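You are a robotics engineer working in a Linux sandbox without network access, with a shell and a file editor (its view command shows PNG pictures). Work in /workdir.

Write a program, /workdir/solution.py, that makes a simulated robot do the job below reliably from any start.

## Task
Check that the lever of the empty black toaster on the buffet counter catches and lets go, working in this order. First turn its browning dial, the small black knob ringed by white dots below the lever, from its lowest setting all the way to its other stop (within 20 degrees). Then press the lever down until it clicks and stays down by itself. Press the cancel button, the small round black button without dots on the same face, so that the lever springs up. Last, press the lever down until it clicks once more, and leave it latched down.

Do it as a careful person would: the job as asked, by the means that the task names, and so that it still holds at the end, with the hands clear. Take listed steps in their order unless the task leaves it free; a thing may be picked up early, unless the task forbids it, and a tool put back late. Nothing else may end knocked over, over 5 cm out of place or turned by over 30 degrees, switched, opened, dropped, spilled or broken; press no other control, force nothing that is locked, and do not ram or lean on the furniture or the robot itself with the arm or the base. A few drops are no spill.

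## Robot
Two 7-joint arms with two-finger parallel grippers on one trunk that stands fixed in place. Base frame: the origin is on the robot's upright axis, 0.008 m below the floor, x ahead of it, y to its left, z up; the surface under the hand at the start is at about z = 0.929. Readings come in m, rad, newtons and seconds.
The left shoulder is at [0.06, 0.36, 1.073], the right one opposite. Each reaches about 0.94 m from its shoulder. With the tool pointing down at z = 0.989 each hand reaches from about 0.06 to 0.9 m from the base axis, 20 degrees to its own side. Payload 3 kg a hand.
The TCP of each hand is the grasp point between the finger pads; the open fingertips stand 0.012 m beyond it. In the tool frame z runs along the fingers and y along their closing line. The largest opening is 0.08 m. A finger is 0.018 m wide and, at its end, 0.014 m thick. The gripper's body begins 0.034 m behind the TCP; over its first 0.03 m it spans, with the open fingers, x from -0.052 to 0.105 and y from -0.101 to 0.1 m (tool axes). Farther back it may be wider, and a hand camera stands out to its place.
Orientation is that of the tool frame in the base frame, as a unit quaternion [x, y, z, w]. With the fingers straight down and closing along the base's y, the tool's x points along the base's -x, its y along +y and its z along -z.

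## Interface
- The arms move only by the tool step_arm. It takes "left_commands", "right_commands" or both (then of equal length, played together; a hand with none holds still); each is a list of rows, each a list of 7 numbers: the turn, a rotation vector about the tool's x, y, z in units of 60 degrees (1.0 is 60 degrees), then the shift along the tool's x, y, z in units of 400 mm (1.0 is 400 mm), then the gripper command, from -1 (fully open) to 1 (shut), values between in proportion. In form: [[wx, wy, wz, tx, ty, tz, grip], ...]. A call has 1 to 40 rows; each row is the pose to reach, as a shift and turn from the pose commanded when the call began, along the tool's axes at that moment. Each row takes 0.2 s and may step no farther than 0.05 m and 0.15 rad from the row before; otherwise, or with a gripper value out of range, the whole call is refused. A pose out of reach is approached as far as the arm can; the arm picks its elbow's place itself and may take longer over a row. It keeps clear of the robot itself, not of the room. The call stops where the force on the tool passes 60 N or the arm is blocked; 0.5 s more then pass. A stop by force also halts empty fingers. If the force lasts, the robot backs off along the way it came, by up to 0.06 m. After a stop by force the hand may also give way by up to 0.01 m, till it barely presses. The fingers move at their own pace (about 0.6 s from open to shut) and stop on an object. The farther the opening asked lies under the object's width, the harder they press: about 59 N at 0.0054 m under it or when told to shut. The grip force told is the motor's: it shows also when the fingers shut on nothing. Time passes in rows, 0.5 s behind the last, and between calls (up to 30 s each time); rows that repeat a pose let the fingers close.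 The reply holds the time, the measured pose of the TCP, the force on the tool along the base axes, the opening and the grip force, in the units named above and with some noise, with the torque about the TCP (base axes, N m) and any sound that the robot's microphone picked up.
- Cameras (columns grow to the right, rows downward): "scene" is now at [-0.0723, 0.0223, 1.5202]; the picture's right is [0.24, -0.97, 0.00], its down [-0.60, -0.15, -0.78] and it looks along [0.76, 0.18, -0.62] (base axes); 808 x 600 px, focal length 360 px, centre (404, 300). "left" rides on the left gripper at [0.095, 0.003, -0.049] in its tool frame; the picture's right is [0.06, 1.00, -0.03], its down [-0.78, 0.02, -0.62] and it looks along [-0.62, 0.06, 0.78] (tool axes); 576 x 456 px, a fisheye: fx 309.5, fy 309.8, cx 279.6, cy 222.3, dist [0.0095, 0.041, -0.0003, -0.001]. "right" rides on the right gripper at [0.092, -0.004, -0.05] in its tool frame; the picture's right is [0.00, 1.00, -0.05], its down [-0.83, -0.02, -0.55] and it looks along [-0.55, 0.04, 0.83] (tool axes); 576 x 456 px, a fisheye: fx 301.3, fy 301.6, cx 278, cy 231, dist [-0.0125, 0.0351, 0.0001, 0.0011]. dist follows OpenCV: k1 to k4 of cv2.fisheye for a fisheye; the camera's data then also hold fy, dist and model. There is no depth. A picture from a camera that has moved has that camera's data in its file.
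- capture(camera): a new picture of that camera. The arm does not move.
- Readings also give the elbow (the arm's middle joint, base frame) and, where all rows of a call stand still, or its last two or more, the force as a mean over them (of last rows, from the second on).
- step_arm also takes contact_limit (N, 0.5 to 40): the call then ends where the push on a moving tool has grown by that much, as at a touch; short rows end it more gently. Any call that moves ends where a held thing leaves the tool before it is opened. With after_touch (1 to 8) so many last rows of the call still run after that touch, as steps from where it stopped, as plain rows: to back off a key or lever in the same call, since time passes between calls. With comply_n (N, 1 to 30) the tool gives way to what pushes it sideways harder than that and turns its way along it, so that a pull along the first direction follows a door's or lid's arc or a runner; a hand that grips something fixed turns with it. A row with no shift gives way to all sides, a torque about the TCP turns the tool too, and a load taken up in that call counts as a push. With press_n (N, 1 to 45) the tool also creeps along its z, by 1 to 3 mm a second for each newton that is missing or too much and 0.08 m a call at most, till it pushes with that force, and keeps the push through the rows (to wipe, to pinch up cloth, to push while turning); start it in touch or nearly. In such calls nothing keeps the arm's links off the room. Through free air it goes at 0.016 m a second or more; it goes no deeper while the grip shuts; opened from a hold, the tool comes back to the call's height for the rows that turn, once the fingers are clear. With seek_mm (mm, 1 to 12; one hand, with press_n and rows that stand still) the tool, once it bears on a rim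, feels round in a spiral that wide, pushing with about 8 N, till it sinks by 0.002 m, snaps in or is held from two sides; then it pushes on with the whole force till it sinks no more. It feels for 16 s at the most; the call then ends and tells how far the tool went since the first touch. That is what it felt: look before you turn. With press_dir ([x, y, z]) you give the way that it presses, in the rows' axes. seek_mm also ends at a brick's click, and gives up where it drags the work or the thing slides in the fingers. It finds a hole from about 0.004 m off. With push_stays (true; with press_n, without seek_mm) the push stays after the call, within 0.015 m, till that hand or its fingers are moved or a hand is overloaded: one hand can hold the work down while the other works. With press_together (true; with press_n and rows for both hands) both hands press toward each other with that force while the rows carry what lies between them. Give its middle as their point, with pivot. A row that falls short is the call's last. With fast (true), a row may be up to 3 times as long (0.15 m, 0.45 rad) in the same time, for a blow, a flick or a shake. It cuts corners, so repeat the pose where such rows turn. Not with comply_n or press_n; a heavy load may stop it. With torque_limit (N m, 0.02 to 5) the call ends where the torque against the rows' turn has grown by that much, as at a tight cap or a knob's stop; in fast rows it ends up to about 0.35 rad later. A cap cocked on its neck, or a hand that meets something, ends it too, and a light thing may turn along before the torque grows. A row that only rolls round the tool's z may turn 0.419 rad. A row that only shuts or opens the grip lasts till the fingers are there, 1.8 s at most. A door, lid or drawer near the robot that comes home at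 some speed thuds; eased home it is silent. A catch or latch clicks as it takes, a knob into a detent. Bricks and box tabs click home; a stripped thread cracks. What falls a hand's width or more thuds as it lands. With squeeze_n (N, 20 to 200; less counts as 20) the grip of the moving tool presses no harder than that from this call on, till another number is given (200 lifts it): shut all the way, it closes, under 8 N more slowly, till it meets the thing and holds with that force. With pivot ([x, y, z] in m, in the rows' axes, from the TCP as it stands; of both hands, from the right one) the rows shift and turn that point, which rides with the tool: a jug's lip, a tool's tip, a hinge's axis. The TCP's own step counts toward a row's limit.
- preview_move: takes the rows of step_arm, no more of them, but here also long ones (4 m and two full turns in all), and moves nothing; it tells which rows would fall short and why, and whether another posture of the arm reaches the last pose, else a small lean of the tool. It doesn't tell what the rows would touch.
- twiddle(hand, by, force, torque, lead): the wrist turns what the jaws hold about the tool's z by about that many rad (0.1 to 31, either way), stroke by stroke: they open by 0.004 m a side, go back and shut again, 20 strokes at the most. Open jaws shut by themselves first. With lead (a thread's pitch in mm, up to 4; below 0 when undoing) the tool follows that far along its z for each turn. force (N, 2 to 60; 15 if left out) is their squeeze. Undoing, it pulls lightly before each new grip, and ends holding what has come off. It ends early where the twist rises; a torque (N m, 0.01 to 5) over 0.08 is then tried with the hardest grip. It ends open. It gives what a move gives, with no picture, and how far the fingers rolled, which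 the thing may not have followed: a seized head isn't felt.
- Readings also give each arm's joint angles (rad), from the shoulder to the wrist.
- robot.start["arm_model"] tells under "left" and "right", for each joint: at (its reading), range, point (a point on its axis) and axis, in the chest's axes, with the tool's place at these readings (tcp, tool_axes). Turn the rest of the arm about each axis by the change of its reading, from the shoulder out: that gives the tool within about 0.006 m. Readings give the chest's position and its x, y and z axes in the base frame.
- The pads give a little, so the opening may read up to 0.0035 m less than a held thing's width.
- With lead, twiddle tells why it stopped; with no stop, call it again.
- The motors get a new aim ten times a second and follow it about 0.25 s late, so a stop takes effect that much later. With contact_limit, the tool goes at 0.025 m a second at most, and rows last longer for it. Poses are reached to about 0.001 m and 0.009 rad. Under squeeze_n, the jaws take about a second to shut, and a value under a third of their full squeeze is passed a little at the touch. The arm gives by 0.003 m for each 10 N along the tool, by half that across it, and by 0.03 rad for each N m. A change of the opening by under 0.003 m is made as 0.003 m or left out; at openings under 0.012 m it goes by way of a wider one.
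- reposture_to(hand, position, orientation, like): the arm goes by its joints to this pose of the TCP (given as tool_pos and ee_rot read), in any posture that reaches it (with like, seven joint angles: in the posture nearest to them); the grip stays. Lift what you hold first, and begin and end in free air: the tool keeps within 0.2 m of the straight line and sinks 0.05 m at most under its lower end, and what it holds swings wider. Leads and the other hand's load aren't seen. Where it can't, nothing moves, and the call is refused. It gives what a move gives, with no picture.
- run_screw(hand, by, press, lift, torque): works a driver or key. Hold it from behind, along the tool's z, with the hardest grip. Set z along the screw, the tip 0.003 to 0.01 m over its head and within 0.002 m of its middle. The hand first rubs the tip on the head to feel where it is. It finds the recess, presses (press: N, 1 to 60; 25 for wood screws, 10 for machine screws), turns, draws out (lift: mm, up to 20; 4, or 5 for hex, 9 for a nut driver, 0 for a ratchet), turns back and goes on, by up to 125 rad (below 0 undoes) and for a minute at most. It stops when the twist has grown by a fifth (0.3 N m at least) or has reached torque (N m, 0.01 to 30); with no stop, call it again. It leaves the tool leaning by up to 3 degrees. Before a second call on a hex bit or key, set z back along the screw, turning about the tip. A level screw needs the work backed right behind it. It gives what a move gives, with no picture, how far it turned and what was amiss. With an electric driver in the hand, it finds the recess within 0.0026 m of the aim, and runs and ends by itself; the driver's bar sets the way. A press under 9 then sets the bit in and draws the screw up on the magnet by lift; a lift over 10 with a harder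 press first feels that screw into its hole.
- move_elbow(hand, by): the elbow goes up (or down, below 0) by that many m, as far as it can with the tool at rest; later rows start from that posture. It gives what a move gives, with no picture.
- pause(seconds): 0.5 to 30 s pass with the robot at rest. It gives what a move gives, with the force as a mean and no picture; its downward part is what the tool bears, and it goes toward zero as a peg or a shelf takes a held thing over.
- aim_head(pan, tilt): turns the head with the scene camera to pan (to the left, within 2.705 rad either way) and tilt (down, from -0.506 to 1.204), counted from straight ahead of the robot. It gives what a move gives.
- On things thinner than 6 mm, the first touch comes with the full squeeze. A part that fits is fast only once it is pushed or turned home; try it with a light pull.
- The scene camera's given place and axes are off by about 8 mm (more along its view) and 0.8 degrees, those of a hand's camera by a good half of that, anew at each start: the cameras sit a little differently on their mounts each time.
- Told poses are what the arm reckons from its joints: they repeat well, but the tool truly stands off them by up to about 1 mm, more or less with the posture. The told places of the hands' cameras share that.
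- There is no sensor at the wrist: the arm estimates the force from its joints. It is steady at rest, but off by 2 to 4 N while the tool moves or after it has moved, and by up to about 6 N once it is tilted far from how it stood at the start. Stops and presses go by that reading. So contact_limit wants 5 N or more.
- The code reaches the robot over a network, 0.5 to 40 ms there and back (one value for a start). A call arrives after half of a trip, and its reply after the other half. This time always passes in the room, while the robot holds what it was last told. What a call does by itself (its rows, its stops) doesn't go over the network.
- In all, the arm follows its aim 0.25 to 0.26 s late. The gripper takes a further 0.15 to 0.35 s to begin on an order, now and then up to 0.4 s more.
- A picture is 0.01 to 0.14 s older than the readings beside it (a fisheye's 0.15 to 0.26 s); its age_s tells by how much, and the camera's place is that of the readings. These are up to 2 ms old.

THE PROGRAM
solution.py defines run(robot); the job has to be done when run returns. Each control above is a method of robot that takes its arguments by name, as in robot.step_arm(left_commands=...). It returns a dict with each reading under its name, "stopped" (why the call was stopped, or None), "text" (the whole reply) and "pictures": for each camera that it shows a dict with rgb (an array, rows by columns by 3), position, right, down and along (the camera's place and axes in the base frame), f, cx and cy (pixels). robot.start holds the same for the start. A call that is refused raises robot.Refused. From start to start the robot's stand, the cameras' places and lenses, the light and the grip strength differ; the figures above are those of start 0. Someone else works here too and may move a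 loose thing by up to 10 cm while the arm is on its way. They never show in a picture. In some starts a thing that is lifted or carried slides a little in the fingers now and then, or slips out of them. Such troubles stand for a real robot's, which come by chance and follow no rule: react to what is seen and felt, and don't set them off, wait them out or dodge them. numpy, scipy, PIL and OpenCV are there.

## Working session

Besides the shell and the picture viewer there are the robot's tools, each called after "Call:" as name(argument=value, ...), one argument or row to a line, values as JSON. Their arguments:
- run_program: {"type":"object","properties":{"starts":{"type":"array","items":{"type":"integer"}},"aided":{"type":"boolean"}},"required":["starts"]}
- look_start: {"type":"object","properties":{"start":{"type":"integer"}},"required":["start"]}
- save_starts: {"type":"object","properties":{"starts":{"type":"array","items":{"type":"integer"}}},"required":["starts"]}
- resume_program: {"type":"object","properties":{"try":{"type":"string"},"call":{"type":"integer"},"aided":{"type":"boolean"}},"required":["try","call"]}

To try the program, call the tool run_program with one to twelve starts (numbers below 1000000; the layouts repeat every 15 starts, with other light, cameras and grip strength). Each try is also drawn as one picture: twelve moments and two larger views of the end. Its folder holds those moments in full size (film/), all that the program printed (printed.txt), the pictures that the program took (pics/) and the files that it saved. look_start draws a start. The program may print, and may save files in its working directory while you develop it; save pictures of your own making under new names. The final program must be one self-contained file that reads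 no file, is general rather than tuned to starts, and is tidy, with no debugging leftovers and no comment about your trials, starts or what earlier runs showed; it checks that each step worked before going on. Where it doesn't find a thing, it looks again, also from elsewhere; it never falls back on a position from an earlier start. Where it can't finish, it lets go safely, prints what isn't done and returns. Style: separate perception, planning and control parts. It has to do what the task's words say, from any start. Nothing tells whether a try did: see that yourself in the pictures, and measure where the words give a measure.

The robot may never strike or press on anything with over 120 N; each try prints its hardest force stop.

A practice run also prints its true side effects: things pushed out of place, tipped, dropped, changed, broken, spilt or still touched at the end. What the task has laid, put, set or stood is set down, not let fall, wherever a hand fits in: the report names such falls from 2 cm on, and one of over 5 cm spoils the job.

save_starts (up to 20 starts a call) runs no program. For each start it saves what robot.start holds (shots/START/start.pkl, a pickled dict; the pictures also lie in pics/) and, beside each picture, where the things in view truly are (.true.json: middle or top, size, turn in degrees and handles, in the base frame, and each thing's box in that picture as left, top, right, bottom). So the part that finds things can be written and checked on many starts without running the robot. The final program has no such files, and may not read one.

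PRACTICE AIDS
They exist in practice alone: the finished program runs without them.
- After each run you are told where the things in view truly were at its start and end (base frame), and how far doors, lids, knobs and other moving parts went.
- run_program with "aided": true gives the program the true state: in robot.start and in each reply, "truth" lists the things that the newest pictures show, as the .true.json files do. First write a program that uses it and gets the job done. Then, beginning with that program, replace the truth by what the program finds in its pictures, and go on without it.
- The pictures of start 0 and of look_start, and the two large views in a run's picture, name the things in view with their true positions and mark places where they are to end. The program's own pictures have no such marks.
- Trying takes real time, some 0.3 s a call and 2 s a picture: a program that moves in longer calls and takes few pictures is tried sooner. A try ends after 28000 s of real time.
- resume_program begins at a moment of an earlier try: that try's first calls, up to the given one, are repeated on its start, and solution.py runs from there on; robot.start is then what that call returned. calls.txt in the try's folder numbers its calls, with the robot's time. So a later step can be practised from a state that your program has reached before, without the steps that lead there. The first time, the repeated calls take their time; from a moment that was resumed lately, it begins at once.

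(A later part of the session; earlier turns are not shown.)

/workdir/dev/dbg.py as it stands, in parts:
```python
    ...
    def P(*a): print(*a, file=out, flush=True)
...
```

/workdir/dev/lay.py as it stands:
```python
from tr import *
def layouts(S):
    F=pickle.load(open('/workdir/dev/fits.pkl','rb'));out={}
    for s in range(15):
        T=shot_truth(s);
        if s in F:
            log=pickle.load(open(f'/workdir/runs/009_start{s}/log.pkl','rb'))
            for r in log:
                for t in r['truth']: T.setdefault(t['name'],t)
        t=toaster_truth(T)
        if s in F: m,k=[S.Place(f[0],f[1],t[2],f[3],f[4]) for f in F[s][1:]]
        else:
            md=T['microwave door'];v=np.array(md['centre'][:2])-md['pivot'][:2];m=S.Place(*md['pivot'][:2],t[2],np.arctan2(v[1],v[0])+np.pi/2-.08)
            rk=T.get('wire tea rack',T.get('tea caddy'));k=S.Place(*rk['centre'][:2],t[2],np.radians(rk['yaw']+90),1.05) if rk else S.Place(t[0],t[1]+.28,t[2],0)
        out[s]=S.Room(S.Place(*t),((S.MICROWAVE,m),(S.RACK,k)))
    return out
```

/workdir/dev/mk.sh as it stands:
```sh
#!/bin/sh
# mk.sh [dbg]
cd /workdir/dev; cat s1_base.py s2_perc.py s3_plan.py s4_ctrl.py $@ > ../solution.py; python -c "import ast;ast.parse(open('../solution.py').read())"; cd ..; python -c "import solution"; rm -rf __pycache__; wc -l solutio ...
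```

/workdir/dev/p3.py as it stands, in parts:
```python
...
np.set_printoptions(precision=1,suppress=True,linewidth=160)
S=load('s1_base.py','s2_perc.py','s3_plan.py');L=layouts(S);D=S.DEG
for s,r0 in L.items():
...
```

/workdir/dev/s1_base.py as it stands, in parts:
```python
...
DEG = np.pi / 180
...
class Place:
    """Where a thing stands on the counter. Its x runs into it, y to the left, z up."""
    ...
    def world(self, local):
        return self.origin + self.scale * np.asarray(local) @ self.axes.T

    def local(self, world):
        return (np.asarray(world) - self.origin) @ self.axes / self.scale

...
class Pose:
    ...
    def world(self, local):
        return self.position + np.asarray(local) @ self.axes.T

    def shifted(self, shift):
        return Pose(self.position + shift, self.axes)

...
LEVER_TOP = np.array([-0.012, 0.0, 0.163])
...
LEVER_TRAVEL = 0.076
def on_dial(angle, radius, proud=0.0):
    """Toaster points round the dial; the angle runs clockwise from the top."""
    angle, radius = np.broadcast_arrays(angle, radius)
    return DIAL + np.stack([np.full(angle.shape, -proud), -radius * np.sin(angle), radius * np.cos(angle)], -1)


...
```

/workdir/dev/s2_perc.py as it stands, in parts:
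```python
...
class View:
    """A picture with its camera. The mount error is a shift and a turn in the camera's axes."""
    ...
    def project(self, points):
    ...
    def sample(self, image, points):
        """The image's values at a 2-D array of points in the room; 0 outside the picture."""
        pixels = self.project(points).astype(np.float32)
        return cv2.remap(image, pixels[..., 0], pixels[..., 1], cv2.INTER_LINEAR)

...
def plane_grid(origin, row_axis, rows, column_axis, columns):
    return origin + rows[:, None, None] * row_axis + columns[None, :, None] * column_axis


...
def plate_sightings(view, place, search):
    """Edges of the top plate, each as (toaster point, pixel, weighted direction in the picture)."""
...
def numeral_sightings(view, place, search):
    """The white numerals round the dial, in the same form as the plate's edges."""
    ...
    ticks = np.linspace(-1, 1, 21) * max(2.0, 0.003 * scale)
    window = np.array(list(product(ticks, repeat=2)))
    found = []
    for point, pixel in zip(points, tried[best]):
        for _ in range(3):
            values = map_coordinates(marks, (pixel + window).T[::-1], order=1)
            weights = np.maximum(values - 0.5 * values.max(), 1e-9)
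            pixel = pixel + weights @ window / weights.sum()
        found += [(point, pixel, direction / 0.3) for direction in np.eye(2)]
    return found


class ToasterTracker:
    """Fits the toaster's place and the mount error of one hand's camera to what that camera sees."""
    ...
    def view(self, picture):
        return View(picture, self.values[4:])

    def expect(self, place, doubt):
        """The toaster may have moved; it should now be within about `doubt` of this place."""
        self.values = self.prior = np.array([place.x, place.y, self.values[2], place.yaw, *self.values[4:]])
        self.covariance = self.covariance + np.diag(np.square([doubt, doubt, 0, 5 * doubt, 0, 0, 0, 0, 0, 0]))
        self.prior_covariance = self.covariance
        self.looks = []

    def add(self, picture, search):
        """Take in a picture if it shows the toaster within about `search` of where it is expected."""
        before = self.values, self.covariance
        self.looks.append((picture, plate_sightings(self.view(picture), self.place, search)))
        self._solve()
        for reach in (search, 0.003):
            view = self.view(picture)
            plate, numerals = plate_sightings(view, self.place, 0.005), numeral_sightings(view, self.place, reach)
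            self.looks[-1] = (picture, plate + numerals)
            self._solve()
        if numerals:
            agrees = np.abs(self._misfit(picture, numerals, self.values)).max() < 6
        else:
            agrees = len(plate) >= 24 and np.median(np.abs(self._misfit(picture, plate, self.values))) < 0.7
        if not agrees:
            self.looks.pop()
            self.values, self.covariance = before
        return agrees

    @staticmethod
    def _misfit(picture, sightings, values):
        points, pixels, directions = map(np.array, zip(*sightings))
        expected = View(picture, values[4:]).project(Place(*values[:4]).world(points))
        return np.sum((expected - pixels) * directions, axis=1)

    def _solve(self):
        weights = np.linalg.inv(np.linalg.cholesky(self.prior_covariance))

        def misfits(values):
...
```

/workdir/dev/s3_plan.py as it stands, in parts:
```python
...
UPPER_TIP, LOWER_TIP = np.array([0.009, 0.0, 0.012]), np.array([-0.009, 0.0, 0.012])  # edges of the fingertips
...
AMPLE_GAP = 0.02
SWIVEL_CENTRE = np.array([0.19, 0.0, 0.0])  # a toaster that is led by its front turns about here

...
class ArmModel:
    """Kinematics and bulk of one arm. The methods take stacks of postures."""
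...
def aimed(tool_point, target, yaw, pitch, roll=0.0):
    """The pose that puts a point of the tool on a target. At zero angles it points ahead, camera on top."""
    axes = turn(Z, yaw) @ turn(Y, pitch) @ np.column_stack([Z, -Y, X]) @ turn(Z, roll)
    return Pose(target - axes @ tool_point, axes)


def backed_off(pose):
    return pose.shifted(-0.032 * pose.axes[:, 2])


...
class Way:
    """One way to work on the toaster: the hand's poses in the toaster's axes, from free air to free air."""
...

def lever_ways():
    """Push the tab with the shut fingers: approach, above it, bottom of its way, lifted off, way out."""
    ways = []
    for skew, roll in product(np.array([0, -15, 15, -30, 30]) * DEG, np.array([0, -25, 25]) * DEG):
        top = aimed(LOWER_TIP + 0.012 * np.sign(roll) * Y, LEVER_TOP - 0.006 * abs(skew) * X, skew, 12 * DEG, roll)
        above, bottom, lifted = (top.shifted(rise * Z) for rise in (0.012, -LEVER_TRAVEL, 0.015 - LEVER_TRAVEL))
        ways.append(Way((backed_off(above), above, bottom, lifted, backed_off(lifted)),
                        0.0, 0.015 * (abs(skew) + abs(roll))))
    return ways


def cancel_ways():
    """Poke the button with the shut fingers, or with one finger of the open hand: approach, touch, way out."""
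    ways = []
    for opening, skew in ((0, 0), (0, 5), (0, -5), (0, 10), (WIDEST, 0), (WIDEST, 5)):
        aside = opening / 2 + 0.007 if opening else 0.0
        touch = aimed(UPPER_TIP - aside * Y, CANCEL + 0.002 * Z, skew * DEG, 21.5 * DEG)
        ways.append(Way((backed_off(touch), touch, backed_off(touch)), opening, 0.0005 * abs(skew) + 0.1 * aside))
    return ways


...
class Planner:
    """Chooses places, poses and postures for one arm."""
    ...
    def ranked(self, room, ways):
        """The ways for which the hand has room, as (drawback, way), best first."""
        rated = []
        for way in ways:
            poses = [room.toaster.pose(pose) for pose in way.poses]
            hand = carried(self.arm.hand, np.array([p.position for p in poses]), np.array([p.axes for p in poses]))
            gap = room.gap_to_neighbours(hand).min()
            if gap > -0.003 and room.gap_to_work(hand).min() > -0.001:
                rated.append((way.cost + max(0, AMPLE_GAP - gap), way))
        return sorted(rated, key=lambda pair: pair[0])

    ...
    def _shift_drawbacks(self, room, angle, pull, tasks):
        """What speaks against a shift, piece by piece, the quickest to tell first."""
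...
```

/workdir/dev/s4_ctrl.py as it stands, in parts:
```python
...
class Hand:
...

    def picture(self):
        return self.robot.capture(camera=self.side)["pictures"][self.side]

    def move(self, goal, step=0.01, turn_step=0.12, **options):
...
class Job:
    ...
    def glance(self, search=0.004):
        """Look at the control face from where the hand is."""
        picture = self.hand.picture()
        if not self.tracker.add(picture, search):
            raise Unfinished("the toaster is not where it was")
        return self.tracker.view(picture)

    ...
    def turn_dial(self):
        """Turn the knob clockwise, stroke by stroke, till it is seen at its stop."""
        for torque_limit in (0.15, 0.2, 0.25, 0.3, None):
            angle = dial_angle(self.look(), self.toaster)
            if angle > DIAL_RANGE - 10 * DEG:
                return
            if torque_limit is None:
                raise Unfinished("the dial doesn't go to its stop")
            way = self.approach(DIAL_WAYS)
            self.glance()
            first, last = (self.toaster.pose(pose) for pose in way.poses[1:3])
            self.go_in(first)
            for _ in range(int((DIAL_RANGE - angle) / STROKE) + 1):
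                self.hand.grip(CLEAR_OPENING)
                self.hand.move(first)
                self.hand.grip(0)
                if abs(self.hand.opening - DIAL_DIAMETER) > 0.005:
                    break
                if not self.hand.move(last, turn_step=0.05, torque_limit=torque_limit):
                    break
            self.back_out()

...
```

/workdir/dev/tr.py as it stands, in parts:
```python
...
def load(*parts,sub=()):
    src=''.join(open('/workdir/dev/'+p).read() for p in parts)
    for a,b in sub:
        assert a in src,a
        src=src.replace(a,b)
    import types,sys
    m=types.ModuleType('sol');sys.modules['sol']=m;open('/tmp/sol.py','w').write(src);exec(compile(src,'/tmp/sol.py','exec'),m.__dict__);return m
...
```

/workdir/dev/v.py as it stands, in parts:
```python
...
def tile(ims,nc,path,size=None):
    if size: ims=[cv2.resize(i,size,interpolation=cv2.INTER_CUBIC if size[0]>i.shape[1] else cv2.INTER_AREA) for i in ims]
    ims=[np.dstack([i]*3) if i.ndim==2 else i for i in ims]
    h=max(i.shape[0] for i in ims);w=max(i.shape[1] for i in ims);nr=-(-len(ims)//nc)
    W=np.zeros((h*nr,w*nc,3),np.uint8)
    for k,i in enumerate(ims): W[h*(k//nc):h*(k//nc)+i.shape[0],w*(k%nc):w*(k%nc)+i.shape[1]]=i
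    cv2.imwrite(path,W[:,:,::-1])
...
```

```bash
cd /workdir/runs; grep -v '^   ' 010_start1/o.txt; tail -n +12 010_start2/o.txt | cut -c1-190 | tail -n 32;  grep -v '^   ' 010_start5/o.txt | tail -n 6
```

```text
LOOK 0 True 44 err [-2.42  0.22  3.14  0.1 ] at [638.1   48.71 916.14  10.63] mnt [-0.03  0.9  -1.6   1.76 -0.75 -1.  ]
LOOK 1 True 41 err [-0.94 -1.27  2.09 -0.13] at [639.58  47.22 915.09  10.4 ] mnt [-1.35  1.22 -1.47  1.42 -1.77  3.23]
LOOK 2 True 43 err [ 0.28 -1.78  1.55  0.29] at [640.8   46.71 914.55  10.82] mnt [-1.91  1.62 -0.69  1.56 -0.04 -2.56]
NEIGH [(array([ 578.14, -132.28,  914.55]), 7, np.float64(1.0)), (array([658.21, 269.63, 914.55]), 10, np.float64(1.07))]
LOOK 3 True 41 err [ 0.23 -1.15 -2.55  0.23] at [640.75  47.34 910.45  10.76] mnt [-0.69 -1.35  2.38  2.1  -1.58 -2.06]
LOOK 4 True 8 err [ 0.12 -0.62 -1.82  0.23] at [640.64  47.87 911.18  10.76] mnt [-3.47 -3.42  1.97 -2.98  5.26 -2.6 ]
LOOK 5 True 8 err [ 0.24 -0.66 -1.06  0.26] at [640.76  47.83 911.94  10.79] mnt [-2.09 -5.24  0.7  -7.73  2.31 -3.82]
LOOK 6 True 8 err [ 0.14 -0.58 -1.05  0.18] at [640.66  47.92 911.95  10.71] mnt [-1.91 -5.04  0.78 -7.21  1.9  -3.26]
NEIGH [(array([ 575.37, -131.49,  911.95]), 7, np.float64(1.0)), (array([660.56, 270.18, 911.95]), 10, np.float64(1.07))]
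DONE survey
SHIFT (0, 0) dep 0.00 [[1], [5], [4]]
DONE make_room
LOOK 7 True 8 err [ 0.14 -0.52 -0.91  0.15] at [640.66  47.98 912.09  10.68] mnt [-2.16 -4.96  0.77 -7.2   2.51 -3.13]
SEE dial_angle 0.017453292519943295 0.0
LOOK 8 False 0 err [ 0.14 -0.52 -0.91  0.15] at [640.66  47.98 912.09  10.68] mnt [-2.16 -4.96  0.77 -7.2   2.51 -3.13]
   step 76.2 {'squeeze_n': 20} [ 623.5   98.1 1079.8] F [-2.9 -0.6  1.1] M [0.01 0.15 0.03] 0.0343 q [ 0.83  0.33 -0.05  1.95 -2.32  0.83 -2.15]  
   step 77.6  [ 591.1   93.3 1081. ] F [-2.9  0.6  1.5] M [ 0.11  0.32 -0.12] 0.0343 q [ 0.85  0.25 -0.04  2.05 -2.31  0.85 -2.14]  
EXPECT [641.26 102.53 924.39   8.61]
   repo 79.2  [ 544.    70.4 1111.5] F [-3.8  0.3  0.4] M [ 0.08  0.   -0.07] 0.0343 q [ 0.82  0.07  0.02  2.16 -1.96  0.75 -1.66]  
   repo 80.5  [ 488.9   59.  1139.7] F [-2.6 -0.3  1.1] M [0.11 0.06 0.17] 0.0343 q [ 0.82 -0.12  0.04  2.26 -1.6   0.62 -1.18]  
LOOK 7 True 44 err [-0.54 -1.17 -0.69 -0.  ] at [641.6  101.03 924.31  13.22] mnt [ -3.22  -4.35 -10.44  -3.81  11.86  -1.68]
   repo 82.0  [ 549.7   58.6 1058.5] F [-2.8 -0.6  0.4] M [-0.21  0.03  0.21] 0.0343 q [ 0.75  0.12 -0.01  2.15 -1.96  0.5  -0.9 ]  
LOOK 8 True 8 err [-0.27 -0.17 -0.62 -0.31] at [641.87 102.04 924.38  12.91] mnt [ -2.97  -4.19 -10.75  -3.45  11.01  -2.29]
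SHIFT (-2, 0) dep 0.49 [[7], [0], [0]]
   repo 86.2  [ 574.5   69.2 1064.4] F [-3.3 -0.9  0.8] M [-0.21  0.09 -0.03] 0.0343 q [ 0.79  0.18 -0.02  2.1  -2.15  0.67 -1.52]  
   repo 87.7  [ 592.4   90.4 1081.6] F [-3.7 -1.3  1.1] M [0.1  0.05 0.06] 0.0343 q [ 0.85  0.24 -0.05  2.05 -2.32  0.84 -2.14]  
   step 89.5 {'contact_limit': 7} [ 624.    98.  1079.2] F [-4.1 -1.9  0.1] M [-0.17 -0.04  0.28] 0.0343 q [ 0.82  0.32 -0.06  1.94 -2.33  0.8  -2.14]  
   step 92.1 {'squeeze_n': 20} [ 623.6   97.5 1080.2] F [-3.7 -1.5  2.4] M [-0.1  -0.34  0.23] 0.0115 q [ 0.83  0.32 -0.06  1.95 -2.34  0.81 -2.14]  
   step 92.8 {'contact_limit': 20} [ 623.3   98.4 1079.7] F [-3.4 -3.6  1.8] M [-0.03 -0.4   0.08] 0.0115 q [ 0.83  0.32 -0.06  1.95 -2.34  0.81 -2.14]  
   step 93.5 {'contact_limit': 20} [ 622.9  100.  1080.5] F [-3.7 -3.8  1.1] M [ 0.04 -0.48 -0.12] 0.0115 q [ 0.83  0.33 -0.06  1.94 -2.33  0.82 -2.15]  
   step 94.3 {'contact_limit': 20} [ 622.5  101.2 1080.1] F [-4.  -4.7  1.5] M [ 0.13 -0.47  0.03] 0.0115 q [ 0.83  0.33 -0.06  1.94 -2.33  0.82 -2.15]  
   step 95.0 {'contact_limit': 20} [ 622.   103.7 1079.8] F [-3.5 -3.   1.3] M [ 0.18 -0.47 -0.15] 0.0115 q [ 0.83  0.33 -0.05  1.94 -2.32  0.83 -2.15]  
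   step 96.2 {'squeeze_n': 20} [ 621.7  104.7 1079.1] F [-4.  -0.6 -0.4] M [ 0.02 -0.04  0.03] 0.0343 q [ 0.83  0.33 -0.05  1.94 -2.33  0.81 -2.15]  
   step 97.5  [ 590.4   97.4 1081.2] F [-4.3 -0.3  0.6] M [0.13 0.17 0.  ] 0.0343 q [ 0.85  0.26 -0.04  2.04 -2.31  0.85 -2.15]  
EXPECT [640.5  108.53 924.38  10.91]
   repo 99.0  [ 544.4   72.  1109.5] F [-2.4 -1.4  0.6] M [0.02 0.22 0.28] 0.0343 q [ 0.82  0.07  0.01  2.15 -1.98  0.72 -1.67]  
   repo 100.4  [ 490.1   59.4 1139.9] F [-2.5 -0.2  1. ] M [ 0.34 -0.04  0.01] 0.0343 q [ 0.81 -0.12  0.03  2.26 -1.64  0.58 -1.18]  
LOOK 9 True 44 err [-0.08 -0.11 -0.64  0.1 ] at [640.77 107.26 924.36  11.94] mnt [ -2.97  -4.22 -10.83  -3.5   10.99  -2.22]
   repo 101.8  [ 548.1   67.2 1057.9] F [-3.2 -0.7  0.9] M [-0.01 -0.06  0.1 ] 0.0343 q [ 0.76  0.13  0.    2.13 -1.91  0.53 -0.93]  
LOOK 10 True 8 err [ 0.06  0.17 -0.58  0.03] at [640.9  107.53 924.42  11.87] mnt [ -2.77  -4.09 -10.99  -3.18  10.33  -2.44]
SHIFT (0, 0) dep 0.55 [[0], [0], [0]]
DONE make_room
   repo 103.2  [ 548.    67.  1058.4] F [-3.2 -0.6  1.1] M [ 0.   -0.02  0.11] 0.0343 q [ 0.76  0.13  0.    2.14 -1.91  0.53 -0.93]  
LOOK 11 True 8 err [-0.09  0.1  -0.58  0.03] at [640.75 107.46 924.42  11.88] mnt [ -2.81  -4.19 -10.86  -3.5   10.47  -2.53]
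SEE dial_angle 0.03490658503988659 0.0
   repo 104.5  [601.8  68.9 978. ] F [-2.6 -1.7 -0.1] M [ 0.02 -0.13  0.29] 0.0343 q [ 0.65  0.37  0.08  2.01 -2.21  0.63 -0.65]  
LOOK 12 False 0 err [-0.09  0.1  -0.58  0.03] at [640.75 107.46 924.42  11.88] mnt [ -2.81  -4.19 -10.86  -3.5   10.47  -2.53]
LOOK 6 True 8 err [-0.8  -1.65 -0.65 -0.58] at [712.99 196.4  927.35  39.22] mnt [-6.51 -1.04 -2.98 -7.81 -4.64  0.48]
NEIGH [(array([599.66, 108.3 , 927.35]), 0, np.float64(1.0)), (array([672.05, 501.14, 927.35]), 25, np.float64(1.02))]
DONE survey
SHIFT (-32, 50) dep 0.00 [[], [], []]
EXPECT [626.42 273.23 927.35   7.22]
LOOK 7 False 0 err [-2.08 -3.82 -0.65 -7.26] at [626.42 273.23 927.35   7.22] mnt [-6.51 -1.04 -2.98 -7.81 -4.64  0.48]
```

```bash
cd /workdir/dev; cat > sh.py <<'E'
import sys;from v import *;from tr import *
S=load('s1_base.py','s2_perc.py');ims=[]
for a in sys.argv[1:]:
    run,idx=a.split(':');L=pickle.load(open(f'../runs/{run}/log.pkl','rb'))
    for i in idx.split(','):
        e=L[int(i)];im=gam(e['pic']['rgb']).copy();V=S.View(e['pic'],e['values'][4:]);P=S.Place(*e['values'][:4])
        for u in V.project(P.world(np.vstack([S.on_dial(S.NUMERAL_ANGLES,S.NUMERAL_RADIUS),S.CANCEL,S.LEVER_TOP]))): cv2.circle(im,tuple(np.rint(u).astype(int)),2,(255,0,0),-1)
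        ims.append(im)
tile(ims,min(4,len(ims)),'../pics/a.png',(400,317))
E
python sh.py 010_start1:-5,-4,-2,-1 010_start2:-2,-1 010_start5:-2,-1
```

```text
(no output)
```

View /workdir/pics/a.png

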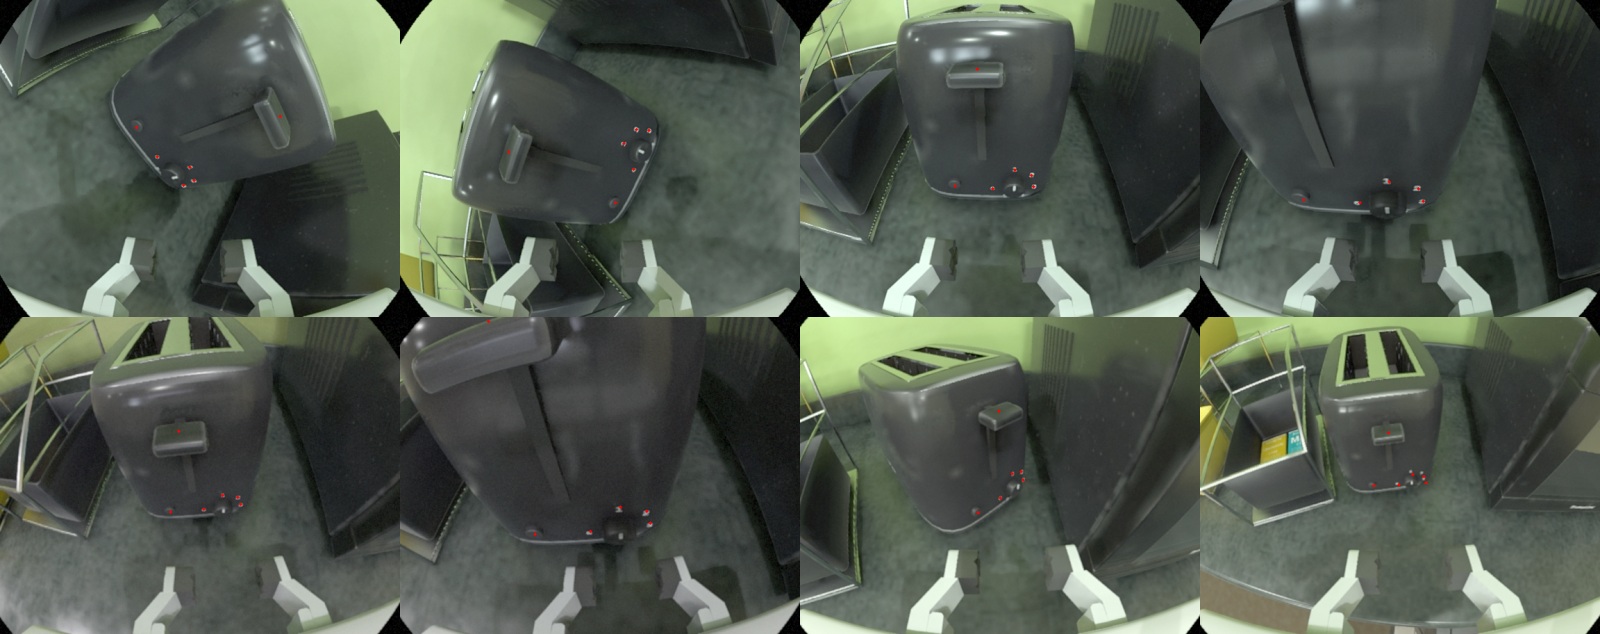

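```bash
cd /workdir/dev; cat > c4.py <<'E'
import sys;from v import *;from tr import *
np.set_printoptions(precision=1,suppress=True,linewidth=160)
S=load('s1_base.py','s2_perc.py');ims=[]
for run in ('010_start1','010_start2','010_start5'):
    L=pickle.load(open(f'../runs/{run}/log.pkl','rb'))
    for i,e in enumerate(L):
        if i<3: continue
        j=i
        while j+1<len(L) and not L[j+1]['fresh']: j+=1
        val=L[j]['values'];V=S.View(e['pic'],val[4:]);P=S.Place(*val[:4])
        n=S.numeral_sightings(V,P,.003);p=S.plate_sightings(V,P,.005)
        print(run[-2:],i,(P.local(V.position)*1e3).astype(int),n and S.ToasterTracker._misfit(e['pic'],n,val)*.3,len(p),p and np.median(np.abs(S.ToasterTracker._misfit(e['pic'],p,val)*1.5)).round(2))
        g=S.plane_grid(S.DIAL,-S.Z,np.arange(-80,80)*.0004,-S.Y,np.arange(-80,80)*.0004);im=gam(V.sample(e['pic']['rgb'],P.world(g)))
        for a in np.arange(6)*50*S.DEG: cv2.circle(im,(int(round(80+56.25*np.sin(a))),int(round(80-56.25*np.cos(a)))),1,(255,0,0),-1)
        ims.append(im)
tile(ims,7,'../pics/a.png')
E
python c4.py
```

```text
t1 3 [-205  -13  277] [-0.3 -0.3 -0.4 -0.3 -0.6 -0.5 -0.  -0.6] 33 0.64
t1 4 [-121   55  195] [-0.3  0.7 -0.3  0.1 -0.2 -0.3  0.4  0.9] 0 []
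t1 5 [-135  -38  199] [ 0.2 -0.5  0.2 -0.1 -0.1  0.1  0.1 -1.2] 0 []
t1 6 [-130  -13  208] [ 0.9 -0.   0.4 -0.1 -0.  -0.4  1.2 -0.9] 0 []
t1 7 [-130  -13  208] [-0.1  0.8 -0.6  1.1 -0.8  0.6  0.3  0.7] 0 []
t1 8 [-57 -34 161] [ 3.8  1.5  1.7  1.   1.  -0.1  4.7  0.2] 0 []
t2 3 [-163  -12  321] [ 0.5 -0.4  0.4  0.1  0.2  0.1  0.8  0.1] 36 0.48
t2 4 [-137   83  172] [-0.2 -0.1 -0.1  0.1  0.1  0.5] 0 []
t2 5 [-144  -39  206] [ 0.2 -0.   0.3  0.2 -0.   0.4 -0.  -0.1] 0 []
t2 6 [-136   11  215] [-1.2 -0.3 -1.2 -0.3 -1.2 -0.3 -0.8  0.1] 0 []
t2 7 [-165    0  325] [-1.  -0.2 -0.8  0.  -1.1  0.1 -0.6 -0.3] 36 0.61
t2 8 [-107  -14  244] [ 0.3 -0.1  0.2  0.2  0.   0.2  0.7  0.2] 0 []
t2 9 [-165   -8  326] [-0.2  0.  -0.2 -0.  -0.3  0.  -0.   0.1] 36 0.5
t2 10 [-105  -13  244] [0.5 0.  0.2 0.7 0.1 0.4 0.4 0.4] 0 []
t2 11 [-106  -13  244] [-0.4 -0.2 -0.1 -0.3 -0.2 -0.2  0.3 -0.2] 0 []
t2 12 [-61 -22 163] [ 1.8 -2.7  1.4 -2.2  1.1 -2.   2.3 -2. ] 0 []
t5 3 [-228   74  221] [-0.1  0.3 -0.1  0.2 -0.2  0.2  0.1 -0. ] 0 []
t5 4 [-118  156  185] [ 0.1 -0.2 -0.2 -0.1  0.4  0.2] 0 []
t5 5 [-197   42  198] [-0.1 -0.4  0.2 -0.1  0.1 -0.  -0.1 -0.8] 0 []
t5 6 [-127  101  242] [-0.3  0.2 -0.2 -0.1 -0.3  0.1  0.3 -0.1] 0 []
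t5 7 [-162   -8  317] [3.  4.2 3.1 6.1 3.1 6.  2.7 2. ] 8 2.02
```

View /workdir/pics/a.png

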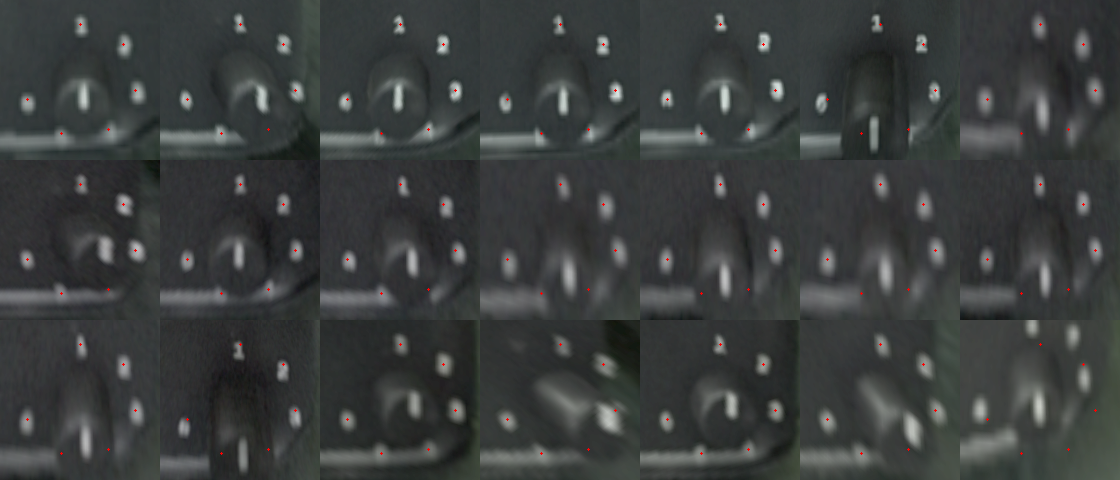

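```bash
cd /workdir/dev; python - <<'E'
s=open('s2_perc.py').read()
a=s.index('        before = self.values, self.covariance');b=s.index('    @staticmethod\n    def _misfit')
s=s[:a]+'''        before = self.values, self.covariance
        for first_clue in (plate_sightings, numeral_sightings):
            self.looks.append((picture, first_clue(self.view(picture), self.place, search)))
            self._solve()
            for reach in (search, 0.004):
                plate, numerals = (find(self.view(picture), self.place, reach) for find in (plate_sightings, numeral_sightings))
                self.looks[-1] = (picture, plate + numerals)
                self._solve()
            misfits = [np.abs(self._misfit(picture, part, self.values)) if len(part) > 5 else 0 for part in (plate, numerals)]
            if (numerals or len(plate) >= 24) and np.median(misfits[0]) < 0.8 and np.max(misfits[1]) < 5:
                return True
            self.looks.pop()
            self.values, self.covariance = before
        return False

'''+s[b:]
s=s.replace("direction / 0.3)","direction / (0.15 + 0.00015 * scale))")
open('s2_perc.py','w').write(s)

s=open('s3_plan.py').read()
s=s.replace("np.array([0.19, 0.0, 0.0])","np.array([0.26, 0.0, 0.0])")
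s=s.replace("max(0, AMPLE_GAP - gap)","max(0, AMPLE_GAP - gap) ** 2 / 0.015")
a=s.index('def lever_ways');b=s.index('def cancel_ways')
s=s[:a]+'''def lever_ways():
    """Push the tab with the shut fingers: approach, above it, bottom of its way, lifted off, way out."""
    tips = np.array([edge + side * 0.012 * Y for edge in (UPPER_TIP, LOWER_TIP) for side in (-1, 1)])
    attitudes = [*product((0, -15, 15, -30, 30), [12], (0, -25, 25)), *product(range(-60, 61, 15), [24], (-90, 90))]
    ways = []
    for skew, pitch, roll in np.array(attitudes) * DEG:
        corners = aimed(np.zeros(3), np.zeros(3), skew, pitch, roll).world(tips)
        lowest = corners[corners[:, 2] < corners[:, 2].min() + 1e-4].mean(axis=0)
        target = (-0.004 - corners[:, 0].max(), -lowest[1], LEVER_TOP[2] - lowest[2])
        top = aimed(np.zeros(3), np.array(target), skew, pitch, roll)
        above, bottom, lifted = (top.shifted(rise * Z) for rise in (0.012, -LEVER_TRAVEL, 0.015 - LEVER_TRAVEL))
        ways.append(Way((backed_off(above), above, bottom, lifted, backed_off(lifted)),
                        0.0, 0.01 * abs(skew) + 0.008 * abs(roll)))
    return ways


'''+s[b:]
open('s3_plan.py','w').write(s)
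s=open('s4_ctrl.py').read()
s=s.replace('''    def picture(self):
''','''    def picture(self):
        self.reading = self.robot.pause(seconds=0.5)  # pictures lag behind the readings
''')
s=s.replace("            self.glance()\n","            self.tracker.expect(self.toaster, 0.001)\n            self.glance()\n")
open('s4_ctrl.py','w').write(s)
E
python p3.py
```

```text
0 l v3 v3 [-12 20] S5 dep0.7 v2 D3(h14)(s0.10) C1 L1 [0 0] L1 8s
1 r v3 [0 0] D4 C1 L1 [0 0] L1 3s
2 r v3 [-12 10] S1 dep0.6 v2 D1 C1 L1 [0 0] L1 6s
3 r v3 v2 [-6 10] S2 dep0.3 v2 D1 C1(h14) L1 [0 0] L1 6s
4 r v3 [-2 10] S2 dep0.2 v2 D1 C1 L1 [0 0] L1 5s
5 l v2 v4 [-26 50] S5(h11) dep1.5 v2 D1 C1 L1 [16 -40] S4 dep0.4 v4 L3 10s
6 r v5 [-2 10] S2 dep0.2 v2 D1 C1 L1 [0 0] L1 5s
7 r v3 [0 0] D1(h10) C1 L1 [0 0] L1 3s
8 r v3 [-10 10] S2 dep0.5 v2 D1 C1 L1 [0 0] L1 5s
9 r v3 v3 [8 10] S1 dep0.4 v2 D1 C1 L1 [0 0] L1 6s
10 r v3 v6 [-14 80] S1 dep1.7 v2 D1(h12) C1 L1 [10 -50] S2 dep0.6 v4 L1(h14) 9s
11 r v3 [-8 20] S2 dep0.5 v2 D1(h8) C1(h13) L1 [0 0] L1 4s
12 r v5 [-16 10] S1 dep0.7 v2 D1 C1 L1 [0 0] L1 7s
13 l v3 v7 [38 10] S6(h0) dep1.6 v2 D1 C1 L1 [-26 0] S2 dep0.6 v2 L3 16s
14 l v2 v2 [30 20] S4(h6) dep1.4 v2 D1 C1 L1 [-18 -10] S2 dep0.6 v2 L5 12s
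```

```bash
cd /workdir/dev; cat > p5.py <<'E'
from lay import *
np.set_printoptions(precision=1,suppress=True,linewidth=160)
S=load('s1_base.py','s2_perc.py','s3_plan.py');L=layouts(S);D=S.DEG;ims=[]
for s in (13,14):
 for h in ('left','right'):
  r=L[s];st=pickle.load(open(f'../shots/{s}/start.pkl','rb'));arm=S.ArmModel(st,h);P=S.Planner(arm)
  for a in (22,28,34): print(s,h,a,np.array(list(P._shift_drawbacks(r,a*D,.01,(S.DIAL_WAYS,S.CANCEL_WAYS,S.LEVER_WAYS))))*1e3)
E
python p5.py; ./mk.sh dbg.py
```

```text
13 left 22 [ 0.   0.   2.5  4.3  1.6 28.8 50.  11.2  1.6  1.5]
13 left 28 [ 0.   0.   0.   1.4  0.  29.1 50.   3.   1.6  1.7]
13 left 34 [ 0.   0.   0.   0.   0.  29.5  8.1  0.7  1.5  1.9]
13 right 22 [ 0.   0.  30.2 13.1  1.6 28.8  2.9  0.4  1.2  2.1]
13 right 28 [ 0.   0.   0.   1.4  0.  29.1  3.1  0.4  1.1  2.5]
13 right 34 [ 0.   0.   0.   0.   0.  29.5  3.2  0.4  1.   2.8]
14 left 22 [ 0.   0.   3.5  9.3  1.6 14.1 50.   9.2  1.4  1.3]
14 left 28 [ 0.   0.   0.   1.4  0.  14.3 10.1  0.7  1.5  1.6]
14 left 34 [ 0.   8.2  0.   0.   0.  14.6  3.1  0.6  1.3  1.8]
14 right 22 [ 0.   0.   inf  9.3  1.6 14.1 50.   0.5  1.5  2.1]
14 right 28 [ 0.   0.   0.   1.4  0.  14.3  3.   0.5  1.2  2.5]
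14 right 34 [ 0.   8.2  0.   0.   0.  14.6  3.6  0.5  1.2  5.7]
1101 solution.py
```

Call:
run_program(
  starts=[0,7,13],
  aided=true,
)

```text
start 0: the program ran to its end; ended at 138 s after 70 calls; force stops 0; side effects: toaster lever was not taken as far as it goes; picture: runs/011_start0/film.png
truly, at the start (base frame, m): toaster browning dial middle [0.813, 0.307, 0.966], turned to 0.0 degrees (shut 0.0, open 250.0); toaster lever middle [0.903, 0.376, 1.055], slid to -0.0 (shut 0.0, open 0.076); microwave door middle [0.74, 0.016, 1.082], turned to 0.0 degrees (shut 0.0, open 100.0); microwave time dial middle [0.722, -0.235, 1.088], turned to 0.0 degrees (shut 0.0, open 330.0); wrapped napkin refill middle [0.886, -0.131, 1.275], turned -88.0 degrees; napkin dispenser middle [0.886, -0.131, 1.304], turned -88.0 degrees; breakfast plate middle [0.878, 0.11, 1.251], turned -118.0 degrees; breakfast plate middle [0.878, 0.108, 1.245], turned -124.0 degrees; breakfast plate middle [0.877, 0.109, 1.238], turned -122.0 degrees; breakfast plate middle [0.877, 0.109, 1.231], turned -119.0 degrees; microwave stop button middle [0.731, -0.212, 0.979], slid to -0.0 (shut 0.0, open 0.002); microwave start button middle [0.732, -0.256, 0.979], slid to -0.0 (shut 0.0, open 0.002)
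truly, at the end (base frame, m): toaster browning dial middle [0.763, 0.357, 0.966], turned to 0.0 degrees (shut 0.0, open 250.0); toaster lever middle [0.865, 0.407, 1.055], slid to -0.0 (shut 0.0, open 0.076); toaster cancel button middle [0.756, 0.417, 0.966], slid to -0.0 (shut 0.0, open 0.002); toaster middle [0.896, 0.412, 1.023], turned -79.0 degrees; tea caddy middle [0.789, 0.613, 0.991], turned -78.0 degrees; wire tea rack middle [0.788, 0.613, 1.051], turned -78.0 degrees; microwave door middle [0.74, 0.016, 1.082], turned to 0.0 degrees (shut 0.0, open 100.0); tea sachet middle [0.744, 0.636, 0.947], turned -78.0 degrees; breakfast plate middle [0.877, 0.109, 1.231], turned -119.0 degrees; breakfast plate middle [0.877, 0.109, 1.238], turned -122.0 degrees; breakfast plate middle [0.878, 0.108, 1.245], turned -124.0 degrees; breakfast plate middle [0.878, 0.11, 1.251], turned -118.0 degrees; stirrer drawer middle [0.732, 0.48, 0.765], slid to 0.0 (shut 0.0, open 0.38); tea sachet middle [0.821, 0.653, 0.944], turned -77.0 degrees
truly, parts that move: toaster browning dial turns from 0 (shut) to 250 (open) degrees: 0 at the start, 0 to 0 on the way, 0 at the end; toaster lever slides from 0 (shut) to 76 (open) mm: -0 at the start, -0 to -0 on the way, -0 at the end; microwave door turns from 0 (shut) to 100 (open) degrees: 0 at the start, 0 to 0 on the way, 0 at the end; microwave time dial turns from 0 (shut) to 330 (open) degrees: 0 at the start, 0 to 0 on the way, 0 at the end; microwave stop button slides from 0 (shut) to 2 (open) mm: -0 at the start, -0 to -0 on the way, -0 at the end; microwave start button slides from 0 (shut) to 2 (open) mm: -0 at the start, -0 to -0 on the way, -0 at the end; toaster cancel button slides from 0 (shut) to 2 (open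) mm: -0 at the start, -0 to -0 on the way, -0 at the end; microwave turntable turns from 0 (shut) to 90 (open) degrees: 0 at the start, 0 to 0 on the way, 0 at the end
Stopped, as the toaster is not where it was. Not done: make room at the dial; turn the dial to its stop; latch the lever; release it with the cancel button; put the toaster back; latch the lever again.

start 7: the program ran to its end; ended at 181 s after 117 calls; force stops 0; side effects: none; picture: runs/011_start7/film.png
truly, at the start (base frame, m): toaster browning dial middle [0.644, -0.022, 0.955], turned to 0.0 degrees (shut 0.0, open 250.0); toaster lever middle [0.753, 0.012, 1.043], slid to -0.0 (shut 0.0, open 0.076); breakfast plate middle [0.704, -0.255, 1.24], turned -92.0 degrees; breakfast plate middle [0.704, -0.256, 1.233], turned -99.0 degrees; breakfast plate middle [0.704, -0.256, 1.227], turned -97.0 degrees; breakfast plate middle [0.704, -0.256, 1.22], turned -94.0 degrees; microwave door middle [0.558, -0.342, 1.07], turned to 0.0 degrees (shut 0.0, open 100.0); dispenser napkin middle [0.69, -0.505, 1.307], its own corners [[0.641, -0.427, 1.307], [0.629, -0.566, 1.307], [0.735, -0.58, 1.308], [0.748, -0.442, 1.309]], 100% lying open; napkin dispenser middle [0.69, -0.502, 1.297], turned -94.0 degrees; dispenser napkin middle [0.694, -0.505, 1.306], its own corners [[0.645, -0.427, 1.306], [0.632, -0.566, 1.306], [0.739, -0.581, 1.308], [0.752, -0.442, 1.306]], 100% lying open; wrapped napkin refill middle [0.69, -0.502, 1.267], turned -94.0 degrees; tea caddy middle [0.689, 0.257, 0.976], turned -96.0 degrees; wire tea rack middle [0.689, 0.257, 1.031], turned -96.0 degrees; tea sachet middle [0.646, 0.228, 0.932], turned -97.0 degrees; tea sachet middle [0.652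, 0.294, 0.932], turned -96.0 degrees; tea sachet middle [0.726, 0.219, 0.932], turned -97.0 degrees
truly, at the end (base frame, m): toaster browning dial middle [0.644, -0.022, 0.955], turned to 249.9 degrees (shut 0.0, open 250.0); toaster lever middle [0.753, 0.011, 0.968], slid to 0.0754 (shut 0.0, open 0.076); toaster cancel button middle [0.646, 0.038, 0.955], slid to -0.0 (shut 0.0, open 0.002); toaster middle [0.784, 0.012, 1.012], turned -88.0 degrees; tea sachet middle [0.646, 0.228, 0.932], turned -97.0 degrees; tea sachet middle [0.726, 0.219, 0.932], turned -97.0 degrees; stirrer drawer middle [0.595, 0.121, 0.754], slid to 0.0 (shut 0.0, open 0.38); tea caddy middle [0.689, 0.257, 0.976], turned -96.0 degrees; wire tea rack middle [0.689, 0.257, 1.031], turned -96.0 degrees; tea sachet middle [0.652, 0.294, 0.932], turned -96.0 degrees; microwave door middle [0.558, -0.342, 1.07], turned to 0.0 degrees (shut 0.0, open 100.0); breakfast plate middle [0.704, -0.256, 1.22], turned -94.0 degrees; breakfast plate middle [0.704, -0.256, 1.227], turned -97.0 degrees; tea sachet middle [0.734, 0.286, 0.932], turned -95.0 degrees; breakfast plate middle [0.704, -0.256, 1.233], turned -99.0 degrees; breakfast plate middle [0.704, -0.255, 1.24], turned -92.0 degrees
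truly, parts that move: toaster browning dial turns from 0 (shut) to 250 (open) degrees: 0 at the start, 0 to 249.9 on the way, 249.9 at the end; toaster lever slides from 0 (shut) to 76 (open) mm: -0 at the start, -0 to 76 on the way, 75.4 at the end; microwave door turns from 0 (shut) to 100 (open) degrees: 0 at the start, 0 to 0 on the way, 0 at the end; microwave time dial turns from 0 (shut) to 330 (open) degrees: 0 at the start, 0 to 0 on the way, 0 at the end; toaster cancel button slides from 0 (shut) to 2 (open) mm: -0 at the start, -0 to 0.9 on the way, -0 at the end; microwave turntable turns from 0 (shut) to 90 (open) degrees: 0 at the start, 0 to 0 on the way, 0 at the end; stirrer drawer slides from 0 (shut) to 380 (open) mm: 0 at the start, 0 to 0 on the way, 0 at the end
Done.

start 13: the program ran to its end; ended at 249 s after 144 calls; force stops 0; side effects: toaster was pushed out of place; picture: runs/011_start13/film.png
truly, at the start (base frame, m): toaster browning dial middle [0.66, 0.141, 0.954], turned to 0.0 degrees (shut 0.0, open 250.0); toaster lever middle [0.755, 0.08, 1.042], slid to -0.0 (shut 0.0, open 0.076); butter bin middle [0.77, 0.57, 1.161], turned 4.0 degrees; jam portion middle [0.563, 0.484, 0.942], turned 4.0 degrees; breakfast plate middle [0.762, -0.217, 1.239], turned -100.0 degrees; breakfast plate middle [0.763, -0.218, 1.232], turned -106.0 degrees; jam bin middle [0.586, 0.556, 0.985], turned 4.0 degrees; wire bin rack middle [0.71, 0.565, 1.011], turned -86.0 degrees; breakfast plate middle [0.762, -0.218, 1.226], turned -104.0 degrees; breakfast plate middle [0.762, -0.218, 1.219], turned -101.0 degrees; jam portion middle [0.619, 0.489, 0.942], turned 6.0 degrees; tea caddy middle [0.688, 0.311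, 0.976], turned -85.0 degrees; jam portion middle [0.56, 0.531, 0.942], turned 3.0 degrees; tea sachet middle [0.644, 0.342, 0.93], turned -86.0 degrees; wire tea rack middle [0.688, 0.311, 1.026], turned -85.0 degrees; jam portion middle [0.615, 0.535, 0.942], turned 3.0 degrees
truly, at the end (base frame, m): toaster browning dial middle [0.585, -0.015, 0.954], turned to 249.8 degrees (shut 0.0, open 250.0); toaster lever middle [0.698, -0.005, 0.967], slid to 0.0754 (shut 0.0, open 0.076); toaster cancel button middle [0.6, 0.044, 0.954], slid to -0.0 (shut 0.0, open 0.002); toaster middle [0.729, -0.011, 1.011], turned -100.0 degrees; stirrer drawer middle [0.591, 0.14, 0.753], slid to 0.0 (shut 0.0, open 0.38); tea sachet middle [0.733, 0.28, 0.93], turned -85.0 degrees; tea caddy middle [0.688, 0.311, 0.976], turned -85.0 degrees; wire tea rack middle [0.688, 0.311, 1.026], turned -85.0 degrees; tea sachet middle [0.728, 0.349, 0.93], turned -86.0 degrees; microwave door middle [0.617, -0.323, 1.07], turned to 0.0 degrees (shut 0.0, open 100.0); microwave time dial middle [0.61, -0.574, 1.075], turned to -0.0 degrees (shut 0.0, open 330.0); wrapped napkin bundle middle [0.77, -0.463, 1.403], turned -86.0 degrees; dispenser napkin middle [0.77, -0.466, 1.306], its own corners [[0.711, -0.396, 1.306], [0.717, -0.535, 1.307], [0.825, -0.535, 1.307], [0.819, -0.397, 1.308]], 100% lying open; napkin dispenser middle [0.77, -0.463, 1.296], turned -86.0 degrees; dispenser napkin middle [0.774, -0.466, 1.305], its own corners [[0.714, -0.396, 1.305], [0.721, -0.535, 1.305], [0.829, -0.535, 1.307], [0.822, -0.396, 1.305]], 100% lying open; breakfast plate middle [0.762, -0.218, 1.219], turned -101.0 degrees
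truly, parts that move: toaster browning dial turns from 0 (shut) to 250 (open) degrees: 0 at the start, 0 to 249.8 on the way, 249.8 at the end; toaster lever slides from 0 (shut) to 76 (open) mm: -0 at the start, -0 to 75.9 on the way, 75.4 at the end; microwave door turns from 0 (shut) to 100 (open) degrees: 0 at the start, 0 to 0 on the way, 0 at the end; microwave time dial turns from 0 (shut) to 330 (open) degrees: -0 at the start, -0 to -0 on the way, -0 at the end; stirrer drawer slides from 0 (shut) to 380 (open) mm: 0 at the start, 0 to 0 on the way, 0 at the end; toaster cancel button slides from 0 (shut) to 2 (open) mm: -0 at the start, -0 to -0 on the way, -0 at the end; microwave turntable turns from 0 (shut) to 90 (open) degrees: 0 at the start, 0 to 0 on the way, 0 at the end
Stopped, as the toaster is not where it was. Not done: release it with the cancel button; put the toaster back; latch the lever again.
```

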